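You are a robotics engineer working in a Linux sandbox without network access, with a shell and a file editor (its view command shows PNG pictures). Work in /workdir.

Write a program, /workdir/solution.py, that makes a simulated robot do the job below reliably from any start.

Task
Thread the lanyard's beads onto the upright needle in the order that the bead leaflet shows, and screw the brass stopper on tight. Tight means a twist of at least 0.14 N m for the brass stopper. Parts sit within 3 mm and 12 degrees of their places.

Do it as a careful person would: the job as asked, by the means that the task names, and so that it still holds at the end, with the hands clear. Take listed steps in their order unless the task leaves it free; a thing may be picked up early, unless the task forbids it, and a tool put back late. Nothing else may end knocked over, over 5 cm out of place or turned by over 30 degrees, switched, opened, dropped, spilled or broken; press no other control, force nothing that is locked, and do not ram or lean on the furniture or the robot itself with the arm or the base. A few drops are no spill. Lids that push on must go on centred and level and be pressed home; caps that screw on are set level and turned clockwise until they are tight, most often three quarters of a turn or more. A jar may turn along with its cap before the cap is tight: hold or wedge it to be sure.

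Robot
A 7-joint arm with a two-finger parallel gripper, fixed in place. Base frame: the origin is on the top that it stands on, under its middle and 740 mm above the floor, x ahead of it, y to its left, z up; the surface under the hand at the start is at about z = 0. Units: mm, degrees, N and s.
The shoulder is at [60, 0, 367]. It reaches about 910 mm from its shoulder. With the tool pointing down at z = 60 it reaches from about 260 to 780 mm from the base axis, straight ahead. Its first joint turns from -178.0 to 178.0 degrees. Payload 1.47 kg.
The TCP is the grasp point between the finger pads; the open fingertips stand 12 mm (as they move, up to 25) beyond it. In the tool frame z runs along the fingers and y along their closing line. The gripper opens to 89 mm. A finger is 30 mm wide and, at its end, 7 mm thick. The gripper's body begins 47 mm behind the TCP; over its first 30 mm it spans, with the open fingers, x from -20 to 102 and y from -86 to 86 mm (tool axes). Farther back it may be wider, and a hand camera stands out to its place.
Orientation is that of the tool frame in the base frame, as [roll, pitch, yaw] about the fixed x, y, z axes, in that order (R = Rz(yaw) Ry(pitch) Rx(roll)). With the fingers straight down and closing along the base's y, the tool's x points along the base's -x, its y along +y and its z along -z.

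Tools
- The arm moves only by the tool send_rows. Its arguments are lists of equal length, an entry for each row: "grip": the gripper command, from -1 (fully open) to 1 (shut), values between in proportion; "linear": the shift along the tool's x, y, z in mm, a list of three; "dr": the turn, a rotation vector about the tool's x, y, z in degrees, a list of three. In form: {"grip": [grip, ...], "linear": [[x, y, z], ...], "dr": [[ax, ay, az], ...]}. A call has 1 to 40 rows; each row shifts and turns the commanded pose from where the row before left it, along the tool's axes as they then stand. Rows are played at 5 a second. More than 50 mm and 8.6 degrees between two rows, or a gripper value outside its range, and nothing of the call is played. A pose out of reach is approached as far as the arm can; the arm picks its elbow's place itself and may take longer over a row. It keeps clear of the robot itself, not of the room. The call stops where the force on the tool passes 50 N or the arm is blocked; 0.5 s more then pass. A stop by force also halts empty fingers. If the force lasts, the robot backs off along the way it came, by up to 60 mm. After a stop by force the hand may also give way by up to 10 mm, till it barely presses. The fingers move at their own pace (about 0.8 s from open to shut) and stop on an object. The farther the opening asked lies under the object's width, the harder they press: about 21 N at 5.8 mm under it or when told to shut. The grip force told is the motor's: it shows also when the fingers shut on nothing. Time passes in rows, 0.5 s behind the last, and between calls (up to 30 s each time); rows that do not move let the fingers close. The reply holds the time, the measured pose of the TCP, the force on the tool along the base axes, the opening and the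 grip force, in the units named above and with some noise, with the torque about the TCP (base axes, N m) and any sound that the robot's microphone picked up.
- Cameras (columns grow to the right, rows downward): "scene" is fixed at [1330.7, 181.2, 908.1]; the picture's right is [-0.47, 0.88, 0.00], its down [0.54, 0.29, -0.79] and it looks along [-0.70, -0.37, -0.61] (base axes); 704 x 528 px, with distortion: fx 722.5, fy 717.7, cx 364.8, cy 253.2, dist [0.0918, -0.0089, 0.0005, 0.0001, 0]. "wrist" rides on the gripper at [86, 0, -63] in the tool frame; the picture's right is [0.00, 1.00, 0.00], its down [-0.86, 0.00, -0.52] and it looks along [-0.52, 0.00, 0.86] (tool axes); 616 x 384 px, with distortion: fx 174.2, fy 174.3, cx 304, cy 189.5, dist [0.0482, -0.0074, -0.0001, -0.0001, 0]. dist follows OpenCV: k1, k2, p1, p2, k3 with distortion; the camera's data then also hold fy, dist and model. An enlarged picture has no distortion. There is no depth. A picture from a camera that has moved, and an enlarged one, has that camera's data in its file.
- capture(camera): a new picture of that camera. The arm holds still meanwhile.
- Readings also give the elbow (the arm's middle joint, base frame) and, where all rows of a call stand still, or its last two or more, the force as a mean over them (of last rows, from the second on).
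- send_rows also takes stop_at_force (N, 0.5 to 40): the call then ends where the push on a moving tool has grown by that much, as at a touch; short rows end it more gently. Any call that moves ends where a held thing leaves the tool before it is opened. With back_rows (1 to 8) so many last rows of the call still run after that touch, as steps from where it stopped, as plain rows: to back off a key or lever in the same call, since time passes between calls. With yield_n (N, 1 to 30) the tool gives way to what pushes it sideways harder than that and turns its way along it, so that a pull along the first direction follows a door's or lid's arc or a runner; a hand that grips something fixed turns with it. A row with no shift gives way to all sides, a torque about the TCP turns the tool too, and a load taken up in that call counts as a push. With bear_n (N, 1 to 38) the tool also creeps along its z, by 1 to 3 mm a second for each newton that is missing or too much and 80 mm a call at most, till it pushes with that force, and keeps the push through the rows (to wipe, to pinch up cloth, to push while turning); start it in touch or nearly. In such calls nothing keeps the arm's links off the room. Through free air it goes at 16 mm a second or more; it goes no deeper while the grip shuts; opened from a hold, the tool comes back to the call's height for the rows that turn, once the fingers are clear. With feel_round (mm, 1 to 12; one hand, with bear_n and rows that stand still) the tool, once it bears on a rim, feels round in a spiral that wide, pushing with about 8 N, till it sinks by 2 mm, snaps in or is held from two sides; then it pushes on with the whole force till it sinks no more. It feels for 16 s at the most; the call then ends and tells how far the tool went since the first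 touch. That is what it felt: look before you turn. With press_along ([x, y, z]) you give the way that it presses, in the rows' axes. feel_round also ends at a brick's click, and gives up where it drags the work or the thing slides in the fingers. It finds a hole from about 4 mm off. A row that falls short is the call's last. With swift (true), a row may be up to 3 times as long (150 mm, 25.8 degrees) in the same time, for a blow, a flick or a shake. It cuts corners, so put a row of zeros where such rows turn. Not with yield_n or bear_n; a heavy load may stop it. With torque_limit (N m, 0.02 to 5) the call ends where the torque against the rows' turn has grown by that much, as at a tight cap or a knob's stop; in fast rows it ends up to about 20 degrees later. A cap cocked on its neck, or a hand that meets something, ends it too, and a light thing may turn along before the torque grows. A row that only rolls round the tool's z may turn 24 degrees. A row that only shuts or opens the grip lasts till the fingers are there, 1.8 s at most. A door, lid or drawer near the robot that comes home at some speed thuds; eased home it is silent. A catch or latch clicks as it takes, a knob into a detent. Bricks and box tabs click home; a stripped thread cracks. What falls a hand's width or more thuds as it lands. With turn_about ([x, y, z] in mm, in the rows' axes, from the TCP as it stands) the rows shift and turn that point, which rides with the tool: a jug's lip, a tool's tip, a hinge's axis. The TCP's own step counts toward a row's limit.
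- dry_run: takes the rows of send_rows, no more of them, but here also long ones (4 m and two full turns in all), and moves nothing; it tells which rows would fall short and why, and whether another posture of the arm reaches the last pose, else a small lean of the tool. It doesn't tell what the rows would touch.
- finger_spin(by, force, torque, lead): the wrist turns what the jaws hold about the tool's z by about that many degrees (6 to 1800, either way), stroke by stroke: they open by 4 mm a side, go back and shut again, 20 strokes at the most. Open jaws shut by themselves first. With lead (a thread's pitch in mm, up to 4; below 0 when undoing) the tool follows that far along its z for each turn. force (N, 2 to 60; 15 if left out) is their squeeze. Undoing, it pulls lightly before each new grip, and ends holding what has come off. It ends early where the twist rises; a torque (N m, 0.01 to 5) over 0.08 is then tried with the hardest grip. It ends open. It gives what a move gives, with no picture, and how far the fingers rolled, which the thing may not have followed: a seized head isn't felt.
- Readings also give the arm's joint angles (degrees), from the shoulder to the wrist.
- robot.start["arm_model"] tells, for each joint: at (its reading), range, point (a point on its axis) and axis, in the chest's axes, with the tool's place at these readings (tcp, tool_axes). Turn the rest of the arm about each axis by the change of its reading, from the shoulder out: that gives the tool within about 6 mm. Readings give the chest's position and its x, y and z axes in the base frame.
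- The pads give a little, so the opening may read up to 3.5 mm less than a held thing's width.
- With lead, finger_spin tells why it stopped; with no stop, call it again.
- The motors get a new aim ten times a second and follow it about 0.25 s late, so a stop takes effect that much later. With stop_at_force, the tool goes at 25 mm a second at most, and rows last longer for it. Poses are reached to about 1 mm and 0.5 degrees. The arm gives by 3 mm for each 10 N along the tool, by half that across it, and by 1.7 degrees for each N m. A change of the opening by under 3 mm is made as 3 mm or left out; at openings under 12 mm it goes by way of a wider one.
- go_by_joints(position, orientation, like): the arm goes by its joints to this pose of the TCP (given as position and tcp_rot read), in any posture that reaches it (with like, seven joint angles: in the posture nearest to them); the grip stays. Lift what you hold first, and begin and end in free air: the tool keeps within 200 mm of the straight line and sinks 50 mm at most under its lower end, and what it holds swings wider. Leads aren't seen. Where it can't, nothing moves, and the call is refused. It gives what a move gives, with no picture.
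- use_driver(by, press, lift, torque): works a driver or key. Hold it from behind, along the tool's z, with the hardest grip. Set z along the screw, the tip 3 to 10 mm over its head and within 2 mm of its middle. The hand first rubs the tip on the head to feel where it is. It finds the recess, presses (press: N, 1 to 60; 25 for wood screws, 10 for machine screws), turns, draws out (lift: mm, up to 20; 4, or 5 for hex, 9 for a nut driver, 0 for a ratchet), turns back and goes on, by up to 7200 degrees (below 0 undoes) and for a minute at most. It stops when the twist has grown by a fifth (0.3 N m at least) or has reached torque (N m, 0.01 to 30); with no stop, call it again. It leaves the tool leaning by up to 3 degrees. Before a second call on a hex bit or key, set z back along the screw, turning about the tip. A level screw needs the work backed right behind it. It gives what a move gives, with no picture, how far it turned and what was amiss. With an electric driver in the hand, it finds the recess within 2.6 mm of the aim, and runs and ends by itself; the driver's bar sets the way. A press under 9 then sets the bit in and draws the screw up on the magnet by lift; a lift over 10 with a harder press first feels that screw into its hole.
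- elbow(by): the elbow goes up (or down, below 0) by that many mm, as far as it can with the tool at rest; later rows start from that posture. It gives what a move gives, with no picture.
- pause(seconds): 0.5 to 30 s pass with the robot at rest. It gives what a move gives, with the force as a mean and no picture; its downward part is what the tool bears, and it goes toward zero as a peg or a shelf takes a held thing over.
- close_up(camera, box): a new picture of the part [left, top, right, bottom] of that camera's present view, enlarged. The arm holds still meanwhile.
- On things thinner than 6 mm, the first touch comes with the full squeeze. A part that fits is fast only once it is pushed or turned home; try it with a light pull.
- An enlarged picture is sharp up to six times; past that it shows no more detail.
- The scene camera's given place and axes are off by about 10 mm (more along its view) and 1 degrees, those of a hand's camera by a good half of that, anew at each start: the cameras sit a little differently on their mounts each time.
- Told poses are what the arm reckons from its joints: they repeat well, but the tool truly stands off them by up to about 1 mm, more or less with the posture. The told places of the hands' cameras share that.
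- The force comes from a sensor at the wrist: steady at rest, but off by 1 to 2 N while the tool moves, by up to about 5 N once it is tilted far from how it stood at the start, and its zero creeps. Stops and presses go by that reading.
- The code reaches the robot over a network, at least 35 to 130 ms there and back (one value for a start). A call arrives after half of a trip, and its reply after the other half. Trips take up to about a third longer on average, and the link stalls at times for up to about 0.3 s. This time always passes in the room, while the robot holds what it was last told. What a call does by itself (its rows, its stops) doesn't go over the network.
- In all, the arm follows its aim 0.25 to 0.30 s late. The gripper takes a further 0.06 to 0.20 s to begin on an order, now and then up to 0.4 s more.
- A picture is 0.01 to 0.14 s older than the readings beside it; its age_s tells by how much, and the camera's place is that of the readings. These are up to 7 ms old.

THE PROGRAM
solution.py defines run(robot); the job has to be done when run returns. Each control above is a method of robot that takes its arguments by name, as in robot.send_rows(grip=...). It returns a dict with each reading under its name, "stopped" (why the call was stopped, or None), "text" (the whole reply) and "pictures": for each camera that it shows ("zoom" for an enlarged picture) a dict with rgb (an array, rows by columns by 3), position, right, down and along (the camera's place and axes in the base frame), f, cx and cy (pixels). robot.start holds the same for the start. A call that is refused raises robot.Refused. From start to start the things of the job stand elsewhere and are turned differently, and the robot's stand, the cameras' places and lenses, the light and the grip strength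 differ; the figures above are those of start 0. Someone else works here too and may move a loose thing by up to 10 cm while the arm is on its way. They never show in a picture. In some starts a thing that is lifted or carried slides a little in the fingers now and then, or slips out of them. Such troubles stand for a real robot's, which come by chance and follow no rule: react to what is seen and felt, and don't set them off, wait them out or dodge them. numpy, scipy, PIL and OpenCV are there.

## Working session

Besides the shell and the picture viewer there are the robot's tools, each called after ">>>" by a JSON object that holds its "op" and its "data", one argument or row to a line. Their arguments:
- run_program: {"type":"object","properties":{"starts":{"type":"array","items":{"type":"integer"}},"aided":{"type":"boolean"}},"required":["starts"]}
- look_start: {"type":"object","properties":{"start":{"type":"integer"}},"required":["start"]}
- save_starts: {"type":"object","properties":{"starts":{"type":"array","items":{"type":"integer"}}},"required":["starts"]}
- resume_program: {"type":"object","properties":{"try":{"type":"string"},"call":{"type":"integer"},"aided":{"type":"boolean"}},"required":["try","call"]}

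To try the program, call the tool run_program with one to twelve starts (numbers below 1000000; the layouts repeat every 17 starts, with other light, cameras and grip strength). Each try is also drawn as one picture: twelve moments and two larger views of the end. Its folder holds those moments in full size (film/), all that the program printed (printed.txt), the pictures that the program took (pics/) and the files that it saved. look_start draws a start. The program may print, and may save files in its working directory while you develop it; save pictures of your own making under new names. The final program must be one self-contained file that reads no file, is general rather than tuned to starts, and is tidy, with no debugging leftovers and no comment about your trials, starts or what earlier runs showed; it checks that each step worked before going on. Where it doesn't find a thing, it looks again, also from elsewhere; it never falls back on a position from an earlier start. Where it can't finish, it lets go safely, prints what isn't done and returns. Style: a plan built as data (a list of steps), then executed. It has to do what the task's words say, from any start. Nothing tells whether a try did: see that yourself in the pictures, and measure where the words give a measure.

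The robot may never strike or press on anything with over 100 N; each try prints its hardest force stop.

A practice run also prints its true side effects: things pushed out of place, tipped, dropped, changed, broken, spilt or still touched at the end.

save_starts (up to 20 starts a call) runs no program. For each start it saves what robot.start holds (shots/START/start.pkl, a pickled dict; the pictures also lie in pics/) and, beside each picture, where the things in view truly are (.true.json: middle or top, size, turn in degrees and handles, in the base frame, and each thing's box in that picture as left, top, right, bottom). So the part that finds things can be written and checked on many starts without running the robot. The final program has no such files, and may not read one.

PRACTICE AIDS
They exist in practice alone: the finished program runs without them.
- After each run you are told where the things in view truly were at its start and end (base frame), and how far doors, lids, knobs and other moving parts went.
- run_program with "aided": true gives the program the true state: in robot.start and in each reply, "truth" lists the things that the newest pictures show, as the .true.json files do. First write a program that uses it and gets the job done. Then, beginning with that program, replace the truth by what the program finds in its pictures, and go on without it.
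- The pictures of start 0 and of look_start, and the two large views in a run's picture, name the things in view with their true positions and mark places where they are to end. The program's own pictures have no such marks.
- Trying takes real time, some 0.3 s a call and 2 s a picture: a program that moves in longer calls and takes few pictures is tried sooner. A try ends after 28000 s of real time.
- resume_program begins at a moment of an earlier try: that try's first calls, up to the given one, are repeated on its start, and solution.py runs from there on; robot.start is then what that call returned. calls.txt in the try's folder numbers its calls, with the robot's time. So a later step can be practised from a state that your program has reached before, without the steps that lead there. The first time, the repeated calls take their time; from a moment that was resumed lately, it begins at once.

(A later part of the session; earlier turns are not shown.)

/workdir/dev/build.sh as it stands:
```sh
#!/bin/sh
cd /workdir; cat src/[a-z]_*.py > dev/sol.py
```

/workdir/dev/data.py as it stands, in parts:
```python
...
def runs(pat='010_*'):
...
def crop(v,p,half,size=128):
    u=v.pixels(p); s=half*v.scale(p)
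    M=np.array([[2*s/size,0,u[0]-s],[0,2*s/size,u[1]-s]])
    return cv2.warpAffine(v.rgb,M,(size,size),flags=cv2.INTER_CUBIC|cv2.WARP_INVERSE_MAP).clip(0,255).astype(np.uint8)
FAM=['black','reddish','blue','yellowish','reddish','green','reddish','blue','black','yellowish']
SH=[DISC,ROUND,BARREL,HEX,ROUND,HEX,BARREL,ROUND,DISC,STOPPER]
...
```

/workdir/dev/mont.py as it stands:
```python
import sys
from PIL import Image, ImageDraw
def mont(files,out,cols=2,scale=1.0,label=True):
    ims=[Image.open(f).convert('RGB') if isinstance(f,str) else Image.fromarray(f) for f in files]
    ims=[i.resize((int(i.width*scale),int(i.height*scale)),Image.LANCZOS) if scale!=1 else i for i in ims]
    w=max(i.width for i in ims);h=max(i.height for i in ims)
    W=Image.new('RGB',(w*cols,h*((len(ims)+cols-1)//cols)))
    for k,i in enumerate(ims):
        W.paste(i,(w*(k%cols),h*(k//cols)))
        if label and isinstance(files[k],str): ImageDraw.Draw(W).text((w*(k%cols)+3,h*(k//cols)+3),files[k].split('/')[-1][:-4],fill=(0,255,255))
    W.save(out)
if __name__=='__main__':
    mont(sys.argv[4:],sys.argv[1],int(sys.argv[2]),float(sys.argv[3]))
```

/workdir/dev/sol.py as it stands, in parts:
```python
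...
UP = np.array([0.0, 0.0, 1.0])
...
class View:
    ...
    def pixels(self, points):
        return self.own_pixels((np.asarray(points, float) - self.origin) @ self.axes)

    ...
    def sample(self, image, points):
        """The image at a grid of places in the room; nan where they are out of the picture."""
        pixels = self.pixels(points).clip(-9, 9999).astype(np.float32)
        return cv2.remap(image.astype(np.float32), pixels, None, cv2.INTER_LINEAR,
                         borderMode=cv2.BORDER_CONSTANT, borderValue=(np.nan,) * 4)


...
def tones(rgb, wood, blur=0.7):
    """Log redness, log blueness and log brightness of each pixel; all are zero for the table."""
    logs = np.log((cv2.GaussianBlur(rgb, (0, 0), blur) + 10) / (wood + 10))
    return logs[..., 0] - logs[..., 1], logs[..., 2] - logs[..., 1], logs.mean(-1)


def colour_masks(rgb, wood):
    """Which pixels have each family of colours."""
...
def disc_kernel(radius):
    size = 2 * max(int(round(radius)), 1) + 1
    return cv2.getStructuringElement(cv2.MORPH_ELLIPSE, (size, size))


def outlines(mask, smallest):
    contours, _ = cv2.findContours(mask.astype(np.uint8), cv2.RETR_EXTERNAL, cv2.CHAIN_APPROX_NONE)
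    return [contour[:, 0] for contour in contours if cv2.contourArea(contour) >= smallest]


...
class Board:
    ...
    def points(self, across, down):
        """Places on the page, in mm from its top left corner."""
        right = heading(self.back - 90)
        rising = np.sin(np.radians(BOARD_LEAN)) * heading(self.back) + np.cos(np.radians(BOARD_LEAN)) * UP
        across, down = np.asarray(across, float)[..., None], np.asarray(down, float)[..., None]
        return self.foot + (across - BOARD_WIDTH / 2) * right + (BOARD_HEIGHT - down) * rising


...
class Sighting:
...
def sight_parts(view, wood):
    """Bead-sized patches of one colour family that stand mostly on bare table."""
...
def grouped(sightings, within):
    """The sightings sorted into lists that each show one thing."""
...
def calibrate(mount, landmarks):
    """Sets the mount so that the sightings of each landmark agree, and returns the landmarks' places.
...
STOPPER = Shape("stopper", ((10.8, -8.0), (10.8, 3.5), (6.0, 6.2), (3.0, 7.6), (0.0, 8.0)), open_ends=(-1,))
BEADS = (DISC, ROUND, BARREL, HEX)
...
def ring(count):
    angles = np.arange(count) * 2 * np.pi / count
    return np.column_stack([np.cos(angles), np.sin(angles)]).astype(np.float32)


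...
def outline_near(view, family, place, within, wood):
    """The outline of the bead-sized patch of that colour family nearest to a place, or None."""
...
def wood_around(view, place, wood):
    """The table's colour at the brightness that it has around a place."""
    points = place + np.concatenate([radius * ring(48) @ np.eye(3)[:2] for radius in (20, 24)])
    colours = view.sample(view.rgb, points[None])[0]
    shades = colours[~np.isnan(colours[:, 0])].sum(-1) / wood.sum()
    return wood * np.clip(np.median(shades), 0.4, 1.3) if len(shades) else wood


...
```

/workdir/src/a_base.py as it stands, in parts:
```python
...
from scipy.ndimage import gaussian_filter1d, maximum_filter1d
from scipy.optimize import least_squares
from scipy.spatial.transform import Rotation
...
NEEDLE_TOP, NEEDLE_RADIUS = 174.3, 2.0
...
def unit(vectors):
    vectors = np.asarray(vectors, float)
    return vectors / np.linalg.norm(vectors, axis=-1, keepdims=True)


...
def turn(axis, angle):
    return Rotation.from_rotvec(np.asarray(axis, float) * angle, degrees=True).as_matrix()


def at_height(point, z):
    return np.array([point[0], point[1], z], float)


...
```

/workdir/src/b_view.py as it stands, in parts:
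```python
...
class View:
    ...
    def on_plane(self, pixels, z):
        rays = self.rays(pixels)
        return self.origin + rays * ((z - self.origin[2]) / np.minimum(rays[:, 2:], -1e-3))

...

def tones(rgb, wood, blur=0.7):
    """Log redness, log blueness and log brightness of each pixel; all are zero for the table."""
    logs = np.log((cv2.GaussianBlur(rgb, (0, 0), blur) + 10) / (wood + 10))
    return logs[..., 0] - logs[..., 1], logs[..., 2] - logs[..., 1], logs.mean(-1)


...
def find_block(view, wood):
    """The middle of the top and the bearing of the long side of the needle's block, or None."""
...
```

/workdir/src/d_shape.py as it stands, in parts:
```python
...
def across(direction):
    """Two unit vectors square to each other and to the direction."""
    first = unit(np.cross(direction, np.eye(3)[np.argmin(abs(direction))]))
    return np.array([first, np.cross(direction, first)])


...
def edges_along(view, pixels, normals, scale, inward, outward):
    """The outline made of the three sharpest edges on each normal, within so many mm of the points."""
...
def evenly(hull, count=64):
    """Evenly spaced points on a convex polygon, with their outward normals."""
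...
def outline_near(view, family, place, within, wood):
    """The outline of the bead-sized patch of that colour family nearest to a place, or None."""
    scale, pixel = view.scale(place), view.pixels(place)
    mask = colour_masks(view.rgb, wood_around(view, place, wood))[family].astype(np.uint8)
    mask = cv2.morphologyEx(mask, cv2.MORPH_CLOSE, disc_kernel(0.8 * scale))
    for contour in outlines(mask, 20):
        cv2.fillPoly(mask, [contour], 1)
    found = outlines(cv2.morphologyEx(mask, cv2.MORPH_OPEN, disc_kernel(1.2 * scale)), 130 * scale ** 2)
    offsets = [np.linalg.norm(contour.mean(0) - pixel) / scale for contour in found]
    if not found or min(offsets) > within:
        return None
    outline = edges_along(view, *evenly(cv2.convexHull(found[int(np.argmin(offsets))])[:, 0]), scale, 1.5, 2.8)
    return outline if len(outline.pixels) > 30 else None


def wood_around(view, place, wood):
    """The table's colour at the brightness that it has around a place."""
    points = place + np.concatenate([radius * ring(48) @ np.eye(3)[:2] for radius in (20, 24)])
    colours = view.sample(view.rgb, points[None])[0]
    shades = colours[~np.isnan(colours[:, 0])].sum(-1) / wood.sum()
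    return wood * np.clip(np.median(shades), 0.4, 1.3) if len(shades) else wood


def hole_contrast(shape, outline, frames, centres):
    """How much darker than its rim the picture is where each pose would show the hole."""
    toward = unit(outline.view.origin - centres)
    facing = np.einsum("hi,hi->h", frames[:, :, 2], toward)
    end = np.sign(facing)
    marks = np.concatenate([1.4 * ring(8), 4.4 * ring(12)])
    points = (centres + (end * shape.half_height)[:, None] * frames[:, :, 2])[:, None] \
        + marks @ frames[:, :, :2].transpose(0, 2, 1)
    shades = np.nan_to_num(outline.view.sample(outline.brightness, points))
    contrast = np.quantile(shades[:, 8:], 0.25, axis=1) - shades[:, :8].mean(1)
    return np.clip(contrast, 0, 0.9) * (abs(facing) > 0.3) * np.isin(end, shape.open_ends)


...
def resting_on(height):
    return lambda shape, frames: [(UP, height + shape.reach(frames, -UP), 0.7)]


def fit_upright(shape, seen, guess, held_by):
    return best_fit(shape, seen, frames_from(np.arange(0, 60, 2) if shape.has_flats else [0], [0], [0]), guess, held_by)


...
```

```bash
cd /workdir; cat > /tmp/a.py <<'E'
import sys; sys.path.insert(0,'/workdir/dev')
from data import *
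ims=[]
for o in runs():
    Z={tuple(p):v for p,v in o['zooms']}; row=[]
    for k in (1,6,4,3,9):
        t=o['parts'][k]; v=Z.get(tuple(t['centre'])); p=np.array(t['centre'])
        ol=outline_near(v,FAM[k],p,15,o['wood']); m=np.zeros(v.rgb.shape[:2],np.uint8); cv2.fillConvexPoly(m,cv2.convexHull(ol.pixels[:,0].astype(np.int32)),1)
        w=wood_around(v,p,o['wood']); r,b,l=tones(v.rgb,w); m=(m>0)&colour_masks(v.rgb,w)[FAM[k]]
        br=v.rgb[...,0][m]>np.median(v.rgb[...,0][m]); c=np.median(v.rgb[m][br]/w,axis=0)
        row.append('%5.2f %4.2f %5.2f'%((c[1]-c[2])/(c[0]-c[2]),c[0],np.median(b[m][br])))
    print(o['name'],' | '.join(row))
    if len(ims)<4:
        a,d=np.meshgrid(np.arange(-10,430,0.7),np.arange(0,297,0.7)); P=o['board'].points(a,d)
        L=o['leaflet']; im=L[0].sample(L[0].rgb,P)
        for v in L[1:]:
            x=v.sample(v.rgb,P); im=np.where(np.isnan(x),im,x)
        ims.append(np.nan_to_num(im).clip(0,255).astype(np.uint8))
mont(ims,'/workdir/view/m.png',2)
E
python3 /tmp/a.py
```

```text
101  0.20 1.31 -0.59 |  0.17 1.30 -0.35 | -0.07 0.89  0.19 |  0.82 1.14 -1.29 |  0.75 1.15 -0.97
103  0.25 1.28 -0.70 |  0.26 1.24 -0.92 | -0.00 0.93  0.12 |  0.84 1.12 -1.44 |  0.96 1.28 -0.61
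104  0.21 1.25 -0.55 |  0.15 1.33 -0.26 | -0.06 0.85  0.16 |  0.80 1.31 -0.62 |  0.71 0.82 -1.06
105  0.22 1.24 -0.59 |  0.20 1.21 -0.43 | -0.06 0.87  0.16 |  0.83 1.15 -1.55 |  0.71 0.72 -1.02
106  0.20 1.20 -0.38 |  0.21 1.26 -0.47 | -0.04 0.92  0.17 |  0.84 1.12 -1.21 |  0.74 0.88 -1.00
107  0.17 1.30 -0.33 |  0.19 1.17 -0.43 | -0.05 0.93  0.18 |  0.82 1.20 -1.20 |  0.92 1.49 -0.74
108  0.23 1.57 -0.80 |  0.23 1.14 -0.58 | -0.03 0.83  0.13 |  0.83 1.24 -1.68 |  0.71 0.82 -1.02
109  0.21 1.37 -0.46 |  0.22 1.17 -0.61 | -0.06 0.91  0.17 |  0.82 1.27 -1.18 |  0.69 0.83 -1.08
110  0.25 1.15 -0.63 |  0.28 1.12 -0.80 | -0.03 0.86  0.15 |  0.86 1.08 -1.17 |  0.71 0.86 -1.07
113  0.21 1.23 -0.53 |  0.18 1.14 -0.40 | -0.05 0.83  0.17 |  0.83 1.17 -1.41 |  0.75 1.31 -1.00
114  0.20 1.17 -0.48 |  0.21 1.49 -0.50 | -0.03 0.83  0.16 |  0.81 1.26 -1.64 |  0.69 0.70 -1.03
115  0.24 1.18 -0.63 |  0.25 1.21 -0.75 | -0.03 0.84  0.16 |  0.83 1.22 -0.99 |  0.72 1.12 -1.12
```

View /workdir/view/m.png

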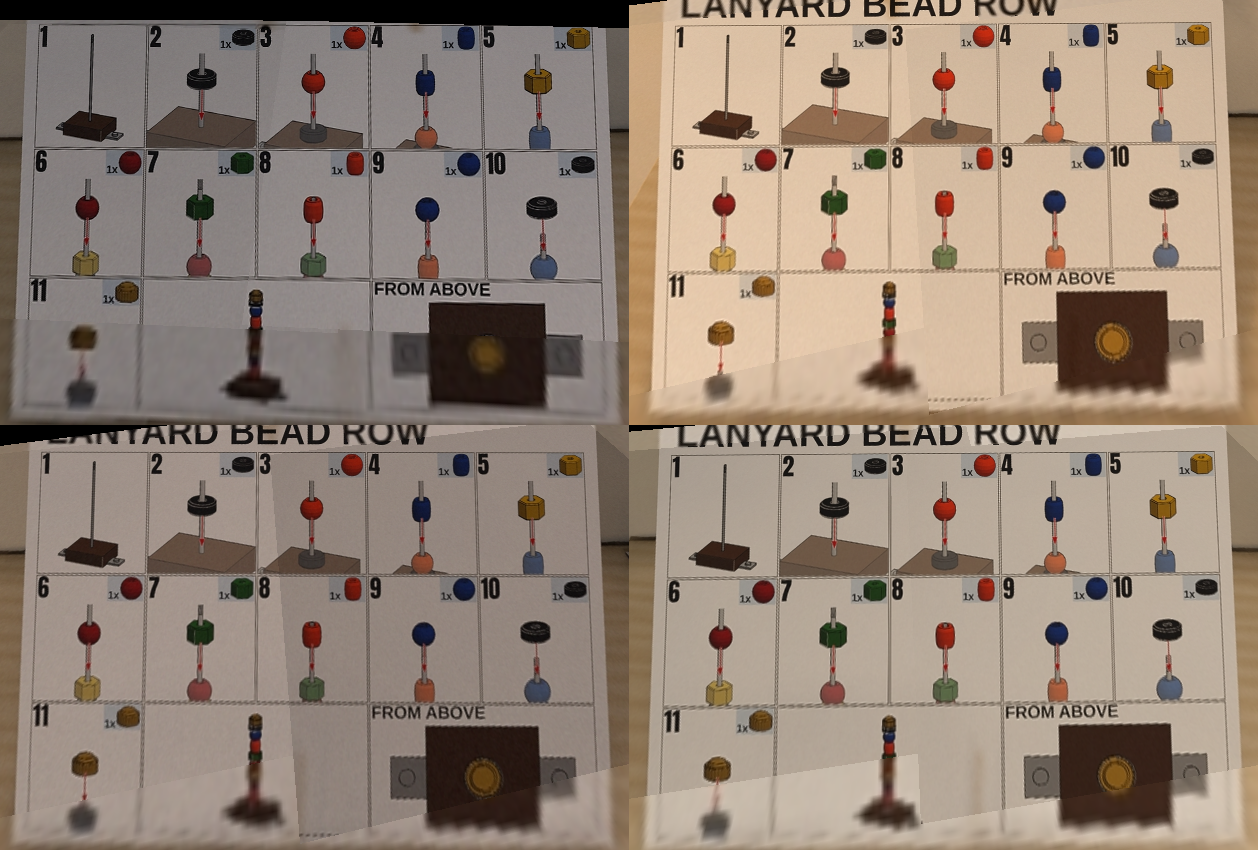

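```bash
cd /workdir; cat > src/e_leaflet.py <<'E'


# ---------------------------------------------------------------- the leaflet

BEAD_PANELS, PANELS_IN_A_ROW = range(1, 10), 5
FIRST_BADGE, PANEL_SIZE = np.array([81.0, 26.0]), np.array([79.0, 87.5])
DRAWN_FROM = (30.0, 25.0)
FAMILY_OF = {"black": "black", "orange": "reddish", "red": "reddish", "yellow": "yellowish",
             "brass": "yellowish", "green": "green", "blue": "blue"}


@dataclass(frozen=True)
class Item:
    colour: str
    shape: Shape

    @property
    def family(self):
        return FAMILY_OF[self.colour]

    def __str__(self):
        return f"{self.colour} {self.shape.name}" + ("" if self.shape is STOPPER else " bead")


def colour_name(pixels, white):
    """The colour of the brighter half of some pixels, which are lit like the given white."""
    pixels = pixels / white
    red, green, blue = np.median(pixels[pixels.max(1) >= np.median(pixels.max(1))], axis=0)
    top, low = max(red, green, blue), min(red, green, blue)
    if top < 0.13 or low > 0.68 * top:
        return "black"
    if top != red:
        return "blue" if top == blue else "green"
    hue = (green - blue) / (red - low)
    return "yellow" if hue > 0.45 else "orange" if hue > 0.07 else "red"


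def badge_points(board, panel, across=0.0, down=0.0):
    middle = FIRST_BADGE + PANEL_SIZE * divmod(panel, PANELS_IN_A_ROW)[::-1]
    return board.points(middle[0] + np.asarray(across), middle[1] + np.asarray(down))


def proportions(points):
    """How far a flat figure reaches all round, with its place and size taken out."""
    reach = (ring(24) @ points.T).max(1)
    widths = reach[:12] + reach[12:]
    return widths / widths.mean()


def drawn_proportions(shape):
    elevation, side = DRAWN_FROM
    return proportions((shape.corners @ (turn((1, 0, 0), elevation) @ turn(UP, side)).T)[:, [0, 2]])


def read_badge(view, board, panel):
    """The bead that a panel's badge shows, or None."""
    cell, steps = 0.25, np.arange(-26, 26, 0.25)
    patch = view.sample(view.rgb, badge_points(board, panel, *np.meshgrid(steps, steps)))
    if np.isnan(patch).mean() > 0.5:
        return None
    white = np.nanquantile(patch.reshape(-1, 3), 0.65, axis=0)
    ink = (cv2.GaussianBlur(np.where(np.isnan(patch), white, patch), (0, 0), 1) / white).min(-1) < 0.5
    ink = cv2.morphologyEx(ink.astype(np.uint8), cv2.MORPH_CLOSE, disc_kernel(0.5 / cell))
    cores = outlines(cv2.morphologyEx(ink, cv2.MORPH_OPEN, disc_kernel(3.5 / cell)), 90 / cell ** 2)
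    cores = [core for core in cores if core.min() > 0 and core.max() < len(steps) - 1 and np.ptp(core, axis=0).max() < 24 / cell]
    if not cores:
        return None
    core = min(cores, key=lambda outline: np.linalg.norm(outline.mean(0) - len(steps) / 2))
    inside = cv2.fillPoly(np.zeros_like(ink), [core], 1)
    shown = proportions(core)
    shape = min(BEADS, key=lambda bead: np.std(drawn_proportions(bead) - shown))
    return Item(colour_name(patch[cv2.erode(inside, disc_kernel(1.5 / cell)) > 0], white), shape), [np.std(drawn_proportions(bead) - shown) for bead in BEADS],shown,patch
E
sh dev/build.sh; cat > /tmp/a.py <<'E'
import sys; sys.path.insert(0,'/workdir/dev')
from data import *
ims=[]; S=[[] for k in range(9)]; D=[[] for k in range(9)]
for o in runs():
    row=[]
    for p in BEAD_PANELS:
        v=o['leaflet'][1 if p%5<2 else 2]
        r=read_badge(v,o['board'],p)
        row.append(str(r and r[0])[:-5])
        if r: S[p-1].append(r[2]); D[p-1].append(r[1])
    print(o['name'],row)
    if o['name'] in('105','110'):
        for x,y in ((45,70),(370,55),(130,145),(210,145)):
            a,d=np.meshgrid(x+np.arange(-40,40,0.25),y+np.arange(-40,40,0.25)); v=o['leaflet'][1 if x<215 else 2]
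            ims.append(np.nan_to_num(v.sample(v.rgb,o['board'].points(a,d))).clip(0,255).astype(np.uint8))
for k in range(9): print(np.mean(S[k],0),np.std(S[k],0).max().round(3),np.mean(D[k],0).round(3).tolist())
for b in BEADS: print(drawn_proportions(b))
mont(ims,'/workdir/view/m.png',4)
E
python3 /tmp/a.py
```

```text
101 ['black disc', 'orange round', 'blue barrel', 'yellow hex', 'red round', 'green hex', 'orange barrel', 'blue round', 'black disc']
103 ['black disc', 'orange round', 'blue barrel', 'yellow hex', 'red round', 'green hex', 'orange barrel', 'blue round', 'black disc']
104 ['black disc', 'orange round', 'blue barrel', 'yellow hex', 'red round', 'green hex', 'orange barrel', 'blue round', 'black disc']
105 ['black disc', 'orange round', 'blue barrel', 'yellow hex', 'red round', 'green hex', 'orange barrel', 'blue round', 'black disc']
106 ['black disc', 'orange round', 'blue barrel', 'yellow hex', 'red round', 'green hex', 'orange barrel', 'blue round', 'black disc']
107 ['black disc', 'orange round', 'blue barrel', 'yellow hex', 'red round', 'green hex', 'orange barrel', 'blue round', 'black disc']
108 ['black disc', 'orange round', 'blue barrel', 'yellow hex', 'red round', 'green hex', 'orange barrel', 'blue round', 'black disc']
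109 ['black disc', 'orange round', 'blue barrel', 'yellow hex', 'red round', 'green hex', 'orange barrel', 'blue round', 'black disc']
110 ['black disc', 'orange round', 'blue barrel', 'yellow hex', 'red round', 'green hex', 'orange barrel', 'blue round', 'black disc']
113 ['black disc', 'orange round', 'blue barrel', 'yellow hex', 'red round', 'green hex', 'orange barrel', 'blue round', 'black disc']
114 ['black disc', 'orange hex', 'blue barrel', 'yellow hex', 'red round', 'green hex', 'orange barrel', 'blue round', 'black disc']
115 ['black disc', 'orange round', 'blue barrel', 'yellow hex', 'red round', 'green hex', 'orange barrel', 'blue round', 'black disc']
[1.09 1.12 1.09 1.02 0.94 0.85 0.8  0.86 0.96 1.04 1.1  1.12] 0.008 [0.026, 0.111, 0.208, 0.095]
[0.98 1.   1.   1.   1.01 1.01 0.99 1.01 1.01 1.   1.   0.99] 0.02 [0.092, 0.013, 0.101, 0.038]
[0.78 0.89 0.98 1.05 1.09 1.1  1.07 1.09 1.08 1.03 0.96 0.87] 0.007 [0.176, 0.101, 0.019, 0.11]
[0.97 1.04 1.06 1.03 1.   0.95 0.9  0.95 0.99 1.03 1.05 1.02] 0.006 [0.052, 0.047, 0.133, 0.027]
[0.97 0.98 0.98 0.98 1.   1.01 1.01 1.02 1.02 1.01 1.   0.99] 0.006 [0.101, 0.018, 0.094, 0.042]
[0.97 1.02 1.04 1.01 0.99 0.95 0.91 0.96 0.99 1.05 1.07 1.04] 0.006 [0.054, 0.047, 0.133, 0.022]
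[0.77 0.87 0.97 1.04 1.09 1.1  1.09 1.1  1.09 1.04 0.97 0.87] 0.009 [0.18, 0.105, 0.016, 0.114]
[0.97 0.99 1.   1.   1.02 1.02 1.01 1.01 1.01 1.   0.99 0.98] 0.007 [0.1, 0.016, 0.093, 0.044]
[1.09 1.12 1.1  1.03 0.96 0.86 0.81 0.86 0.95 1.03 1.09 1.11] 0.011 [0.021, 0.106, 0.202, 0.09]
[1.05 1.1  1.09 1.03 0.95 0.88 0.85 0.88 0.95 1.03 1.09 1.09]
[1. 1. 1. 1. 1. 1. 1. 1. 1. 1. 1. 1.]
[0.81 0.85 0.96 1.05 1.09 1.1  1.1  1.1  1.09 1.05 0.96 0.85]
[0.93 1.02 1.03 0.99 1.02 0.99 0.92 0.99 0.99 1.03 1.07 1.04]
```

View /workdir/view/m.png

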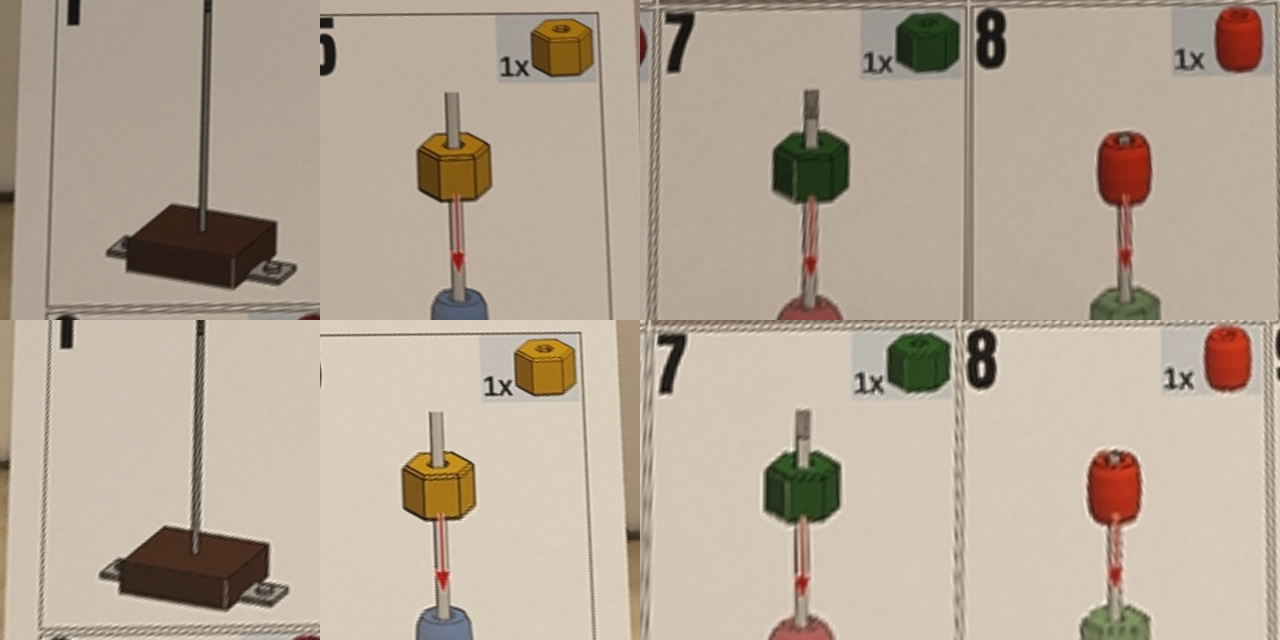

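```bash
cd /workdir; python3 - <<'E'
s=open('src/e_leaflet.py').read()
a=s.index('def read_badge')
s=s[:a]+'''@dataclass(frozen=True)
class Likeness:
    """What a drawing or a part looks like: its colour, and how badly each shape fits it."""
    colour: str
    misfits: dict


def read_badge(view, board, panel):
    """What the bead on a panel's badge looks like, or None."""
    cell, steps = 0.25, np.arange(-26, 26, 0.25)
    patch = view.sample(view.rgb, badge_points(board, panel, *np.meshgrid(steps, steps)))
    if np.isnan(patch).mean() > 0.5:
        return None
    white = np.nanquantile(patch.reshape(-1, 3), 0.65, axis=0)
    patch = np.where(np.isnan(patch), white, patch)
    ink = ((cv2.GaussianBlur(patch, (0, 0), 1) / white).min(-1) < 0.5).astype(np.uint8)
    ink = cv2.morphologyEx(ink, cv2.MORPH_CLOSE, disc_kernel(0.5 / cell))
    icons = [icon for icon in outlines(cv2.morphologyEx(ink, cv2.MORPH_OPEN, disc_kernel(3.5 / cell)), 90 / cell ** 2)
             if icon.min() > 0 and icon.max() < len(steps) - 1 and np.ptp(icon, axis=0).max() < 24 / cell]
    if not icons:
        return None
    icon = min(icons, key=lambda outline: np.linalg.norm(outline.mean(0) - len(steps) / 2))
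    inside = cv2.erode(cv2.fillPoly(np.zeros_like(ink), [icon], 1), disc_kernel(1.5 / cell)) > 0
    return Likeness(colour_name(patch[inside], white),
                    {shape: 6 * np.std(drawn_proportions(shape) - proportions(icon)) for shape in BEADS})


def colour_within(outline, wood):
    """The colour of the part inside an outline."""
    view, edge = outline.view, outline.pixels[:, 0]
    inside = np.zeros(view.rgb.shape[:2], np.uint8)
    cv2.fillConvexPoly(inside, cv2.convexHull((0.85 * edge + 0.15 * edge.mean(0)).astype(np.int32)), 1)
    return colour_name(view.rgb[inside > 0], wood_in(view.rgb, wood) / WOOD_TINT)


def pair_up(wanted, found):
    """For each wanted likeness the index of the found one that matches and their Item; None if one lacks a match."""
    def misfits(one, other):
        return {shape: misfit + other.misfits[shape] for shape, misfit in one.misfits.items()}

    costs = np.array([[min(misfits(one, other).values()) + (one.colour != other.colour) for other in found]
                      for one in wanted]).reshape(len(wanted), len(found))
    rows, columns = linear_sum_assignment(costs)
    if len(rows) < len(wanted) or costs[rows, columns].max() > 0.9:
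        return None
    totals = [misfits(wanted[row], found[column]) for row, column in zip(rows, columns)]
    return [(column, Item(one.colour, min(total, key=total.get))) for one, column, total in zip(wanted, columns, totals)]
'''
s=s.replace('''FAMILY_OF = {"black": "black", "orange": "reddish", "red": "reddish", "yellow": "yellowish",
             "brass": "yellowish", "green": "green", "blue": "blue"}''','''WOOD_TINT = np.array([0.66, 0.62, 0.52])
FAMILY_OF = {"black": "black", "orange": "reddish", "red": "reddish", "yellow": "yellowish",
             "green": "green", "blue": "blue"}''')
s=s.replace('''        return f"{self.colour} {self.shape.name}" + ("" if self.shape is STOPPER else " bead")''','''        return "brass stopper" if self.shape is STOPPER else f"{self.colour} {self.shape.name} bead"''')
open('src/e_leaflet.py','w').write(s)

s=open('src/d_shape.py').read()
a=s.index('def wood_around'); b=s.index('def hole_contrast')
s=s[:a]+'''def outline_in_hand(view, place, opening, wood):
    """The two stretches of a held part's outline that show between the fingers, or None."""
    scale, (column, row) = view.scale(place), view.pixels(place)
    mask = (~colour_masks(view.rgb, wood_in(view.rgb, wood))["table"]).astype(np.uint8)
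    left, right = (int(column + side * 0.33 * opening * scale) for side in (-1, 1))
    mask = cv2.morphologyEx(np.ascontiguousarray(mask[:, left:right]), cv2.MORPH_CLOSE, disc_kernel(0.5 * scale))
    found = outlines(cv2.morphologyEx(mask, cv2.MORPH_OPEN, disc_kernel(2.5 * scale)), 100 * scale ** 2)
    if not found:
        return None
    contour = min(found, key=lambda outline: abs(outline[:, 1].mean() - row))
    filled = cv2.fillPoly(np.zeros_like(mask), [contour], 1)
    columns = np.linspace(contour[:, 0].min() + 2, contour[:, 0].max() - 2, 24).astype(int)
    rows = np.concatenate([filled[:, columns].argmax(0), len(filled) - 1 - filled[::-1, columns].argmax(0)])
    normals = np.repeat([[0.0, -1.0], [0.0, 1.0]], len(columns), axis=0)
    outline = edges_along(view, np.column_stack([np.tile(columns + left, 2), rows]), normals, scale, 1.5, 1.8)
    return outline if len(outline.pixels) > 24 else None


def find_needle_tip(view, guess, within):
    """The pixel of the middle of the needle's rounded end, or None."""
    scale, middle = view.scale(guess), view.pixels(guess)
    sides = across(unit(guess - view.origin))
    dome = NEEDLE_RADIUS * ring(32) @ sides
    hull = cv2.convexHull(view.pixels(np.vstack([guess + dome, guess + dome - 8 * UP])).astype(np.float32))[:, 0]
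    points, normals = evenly(hull, 72)
    shaft = view.pixels(guess - 8 * UP) - middle
    along = (points - middle) @ shaft / (shaft @ shaft)
    weights = np.where(along < 0, 2.0, 1.0) * (along < 1)
    logs = np.log(cv2.GaussianBlur(view.rgb, (0, 0), 0.15 * scale) + 25)
    steps = np.arange(-within * scale, within * scale, 0.5)
    shifts = np.stack(np.meshgrid(steps, steps), -1)

    def edge(point, normal):
        inner, outer = (cv2.remap(logs, (point + side * normal + shifts).astype(np.float32), None, cv2.INTER_LINEAR,
                                  borderMode=cv2.BORDER_REPLICATE) for side in (-0.15 * scale, 0.15 * scale))
        return np.sqrt(np.linalg.norm(outer - inner, axis=-1))

    score = sum(weight * (edge(point, normal) - 0.7 * edge(point + 0.9 * scale * normal, normal))
                for point, normal, weight in zip(points, normals, weights) if weight) / weights.sum()
    best = np.unravel_index(np.argmax(score), score.shape)
    return (middle + shifts[best], score.max(), score) if score.max() > 0.1 else None


'''+s[b:]
s=s.replace("wood_around(view, place, wood)","wood_in(view.rgb, wood)")
open('src/d_shape.py','w').write(s)

s=open('src/b_view.py').read()
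s=s.replace('''def tones(''','''def wood_in(rgb, wood):
    """The table's colour at the brightness that it has in this picture."""
    shares = rgb[::4, ::4].reshape(-1, 3) / wood
    shades = shares.mean(1)[(np.ptp(shares, axis=1) < 0.16 * shares.mean(1)) & (shares.mean(1) > 0.3)]
    return wood * np.median(shades) if len(shades) > 100 else wood


def tones(''')
open('src/b_view.py','w').write(s)
E
sed -i 's/^from scipy.optimize import least_squares/from scipy.optimize import least_squares, linear_sum_assignment/' src/a_base.py; sh dev/build.sh
cat > /tmp/a.py <<'E'
import sys; sys.path.insert(0,'/workdir/dev')
from data import *
ims=[]
for o in runs():
    Z={tuple(p):v for p,v in o['zooms']}; row=[]; found=[]
    for k,t in enumerate(o['parts']):
        v=Z.get(tuple(t['centre'])); p=np.array(t['centre'])
        ol=outline_near(v,FAM[k],p,15,o['wood']); g=v.on_plane(ol.pixels[:,0].mean(0),8)[0]
        found.append(Likeness(colour_within(ol,o['wood']),{s:fit_upright(s,[ol],g,resting_on(0)).misfit for s in BEADS+(STOPPER,)}))
    want=[read_badge(o['leaflet'][1 if p%5<2 else 2],o['board'],p) for p in BEAD_PANELS]+[Likeness('yellow',{STOPPER:0.1})]
    r=pair_up(want,found)
    print(o['name'],[f.colour[:3] for f in found],r and [int(c) for c,i in r], r and [i.shape for c,i in r]==SH, max(w.misfits[s]+f.misfits[s] for w,f,s in zip(want,found,SH)).round(2))
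    bl=np.median([b[0] for b in (find_block(v,o['wood']) for v in o['views']) if b],axis=0); g=at_height(bl,172.3); S=[]
    for v in o['needle']:
        t=time.time(); u,sc,M=find_needle_tip(v,g,8); t=time.time()-t; S.append(Sighting('tip',u,v))
        b=np.unravel_index(M.argmax(),M.shape); M2=M.copy(); cv2.circle(M2,(int(b[1]),int(b[0])),int(2*1.2*v.scale(g)),0,-1)
        p=v.on_plane(u,172.3)[0]; im=crop(v,p,7,100).copy(); cv2.circle(im,(50,50),14,(0,255,255),1); ims.append(im)
        print('   %.2f/%.2f'%(sc,M2.max()),(p-g)[:2],end='')
    groups=[g for g in grouped([s for v in o['views'] for s in sight_parts(v,o['wood'])],20) if len(g)>1]
    m=o['views'][0].mount; m0=m.copy(); P=calibrate(m,[(g,8,2,0.6) for g in groups]+[(S,172.3,0.7,0.15)])
    T=np.array([t['centre'] for t in o['parts']]); e=np.median([np.hypot(*(P[:,:2]-t[:2]).T).min() for t in T])
    print('\n    ',m,P[-1],[np.linalg.norm(s.view.on_plane(s.pixel,P[-1,2])[0]-P[-1]).round(2).item() for s in S],round(e,1),round(t,1))
mont(ims,'/workdir/view/m.png',12)
E
python3 /tmp/a.py
```

```text
101 ['bla', 'ora', 'blu', 'yel', 'red', 'gre', 'ora', 'blu', 'bla', 'yel'] [0, 1, 2, 3, 4, 5, 6, 7, 8, 9] True 0.31
   0.50/0.44 [0.39 1.1 ]   0.56/0.42 [0.18 0.6 ]   0.59/0.52 [-0.32  0.49]   0.65/0.35 [-0.64 -1.38]
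     [ 3.92 -0.45  8.53 -0.7  -0.24  0.6 ] [ 364.83 -274.91  172.21] [0.08, 0.12, 0.05, 0.03] 1.0 0.8
103 ['bla', 'ora', 'blu', 'yel', 'red', 'gre', 'ora', 'blu', 'bla', 'yel'] [0, 1, 2, 3, 4, 5, 6, 7, 8, 9] True 0.4
   0.47/0.37 [2.42 1.54]   0.50/0.46 [ 0.66 -0.8 ]   0.50/0.39 [-2.44  0.9 ]   0.61/0.23 [2.44 0.76]
     [ 4.87 -0.69 -9.41  0.28  0.23  0.38] [ 170.76 -559.16  172.23] [0.13, 0.24, 0.32, 0.04] 1.6 0.4
104 ['bla', 'ora', 'blu', 'yel', 'red', 'gre', 'ora', 'blu', 'bla', 'yel'] [0, 1, 2, 3, 4, 5, 6, 7, 8, 9] True 0.28
   0.54/0.47 [1.21 2.9 ]   0.55/0.34 [2.27 0.03]   0.52/0.38 [-1.09 -1.55]   0.44/0.42 [-8.85 -1.78]
     [-4.88  5.29 11.66  0.26 -0.22  0.46] [ 614.58 -324.93  172.49] [0.16, 0.36, 0.14, 6.56] 3.4 0.5
105 ['bla', 'ora', 'blu', 'yel', 'red', 'gre', 'ora', 'blu', 'bla', 'yel'] [0, 1, 2, 3, 4, 5, 6, 7, 8, 9] True 0.3
   0.62/0.47 [0.59 3.33]   0.55/0.34 [ 1.5  -0.44]   0.65/0.51 [-2.23 -1.04]   0.32/0.30 [0.71 2.05]
     [-3.58  2.33 -3.12 -0.39 -0.26  0.41] [ 564.84 -325.13  171.77] [0.09, 0.13, 0.09, 0.07] 1.9 0.5
106 ['bla', 'ora', 'blu', 'yel', 'red', 'gre', 'ora', 'blu', 'bla', 'yel'] [8, 1, 2, 3, 4, 5, 6, 7, 0, 9] True 0.3
   0.53/0.43 [2.46 1.24]   0.53/0.33 [ 0.03 -1.72]   0.60/0.45 [-3.11  0.01]   0.67/0.28 [-0.66  1.23]
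     [ 1.51  2.2  -6.01 -0.11  0.29 -0.69] [ 275.37 -594.06  171.84] [0.17, 0.31, 0.16, 0.01] 0.8 0.4Traceback (most recent call last):
  File "/tmp/a.py", line 12, in <module>
    print(o['name'],[f.colour[:3] for f in found],r and [int(c) for c,i in r], r and [i.shape for c,i in r]==SH, max(w.misfits[s]+f.misfits[s] for w,f,s in zip(want,found,SH)).round(2))
                                                                                                                 ^^^^^^^^^^^^^^^^^^^^^^^^^^^^^^^^^^^^^^^^^^^^^^^^^^^^^^^^^^^^^^^^^^^^
AttributeError: 'float' object has no attribute 'round'
```

View /workdir/view/m.png

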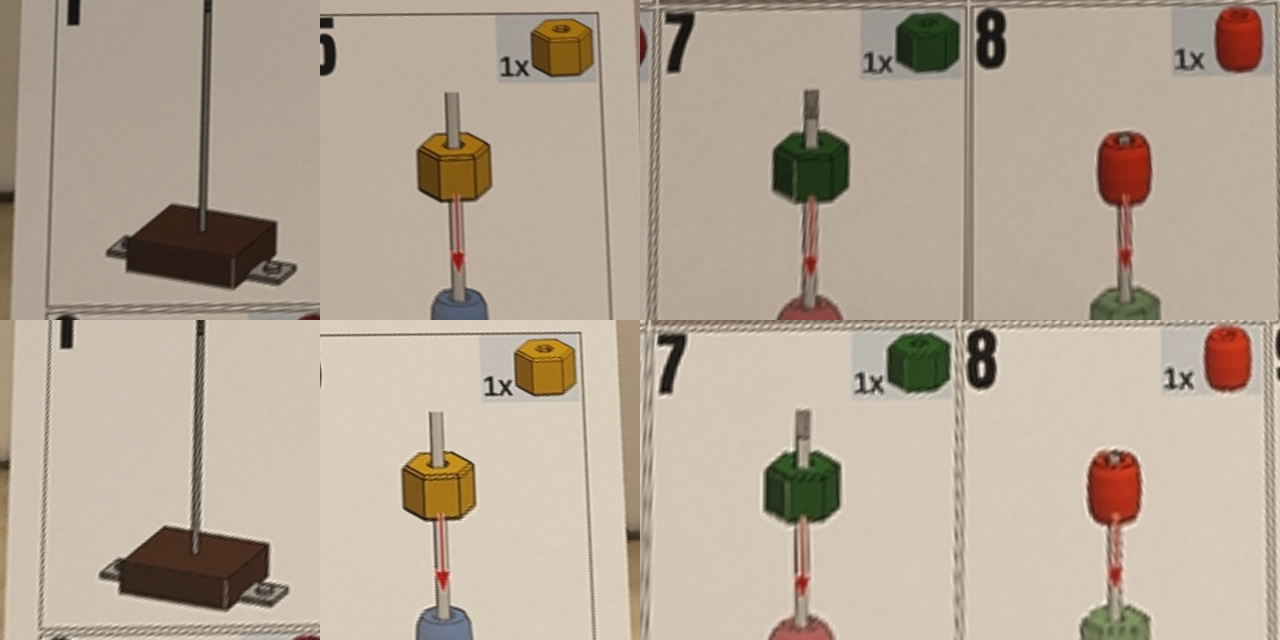

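```bash
cd /workdir; sed -i 's/max(w.misfits\[s\]+f.misfits\[s\] for w,f,s in zip(want,found,SH)).round(2)/round(max(w.misfits[s]+f.misfits[s] for w,f,s in zip(want,found,SH)),2)/; s/\[f.colour\[:3\] for f in found\],r and \[int(c) for c,i in r\], /"".join(f.colour[2] for f in found),/' /tmp/a.py; python3 /tmp/a.py | tail -21
```

```text
107 aauldeaual True 0.31
   0.57/0.48 [0.38 1.29]   0.56/0.35 [-0.4   0.58]   0.51/0.48 [-0.92  1.25]   0.39/0.30 [-0.87  0.63]
     [-1.46 -3.42 -6.92 -0.15 -0.24  0.22] [ 614.89 -324.79  172.36] [0.09, 0.08, 0.04, 0.07] 0.7 0.4
108 aauldeaual True 0.33
   0.42/0.41 [0.49 6.84]   0.50/0.32 [1.45 4.47]   0.53/0.49 [-0.81  3.83]   0.68/0.30 [-0.53  4.92]
     [ 4.7   3.92 -1.73 -0.14  0.06 -0.24] [ 614.96 -225.04  172.13] [0.06, 0.12, 0.09, 0.01] 0.9 0.4
109 aauldeaual True 0.3
   0.46/0.40 [-5.41  0.99]   0.48/0.32 [-2.36  1.8 ]   0.55/0.42 [-1.05 -1.25]   0.61/0.28 [-2.63  0.15]
     [ 0.01  4.91 -1.58  0.19  0.33  0.63] [276.01 465.1  172.15] [0.1, 0.21, 0.13, 0.02] 2.0 0.4
110 aauldeaual True 0.39
   0.47/0.46 [0.09 7.41]   0.49/0.33 [0.02 0.66]   0.56/0.41 [-4.34 -1.74]   0.45/0.28 [-2.98  3.33]
     [-0.05  3.32 -5.89  0.2   0.43 -0.47] [ 565.74 -223.9   171.96] [1.98, 1.29, 0.11, 0.03] 1.4 0.5
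113 aauldeaual True 0.45
   0.42/0.33 [-1.86  6.43]   0.49/0.31 [5.64 2.19]   0.47/0.31 [ 1.63 -5.77]   0.60/0.31 [-1.8   3.85]
     [  2.69   2.13 -15.7    0.13   0.11  -0.47] [523.44 133.52 172.05] [0.09, 0.2, 0.19, 0.02] 1.5 0.7
114 aauldeaual True 0.47
   0.54/0.49 [2.21 0.16]   0.57/0.41 [1.86 0.7 ]   0.45/0.39 [2.78 1.23]   0.75/0.30 [ 1.74 -0.09]
     [ 6.8  -3.23  0.4   0.2   0.44  0.07] [ 414.45 -325.27  172.34] [0.1, 0.14, 0.15, 0.02] 1.4 0.4
115 aauldeaual True 0.35
   0.58/0.47 [-2.05  0.59]   0.51/0.31 [-0.19  0.34]   0.60/0.51 [-0.53 -1.07]   0.57/0.27 [-0.28 -0.67]
     [ 3.45  2.61  1.47 -0.22 -0.6   0.15] [325.52 414.32 172.21] [0.14, 0.16, 0.12, 0.03] 1.6 0.4
```

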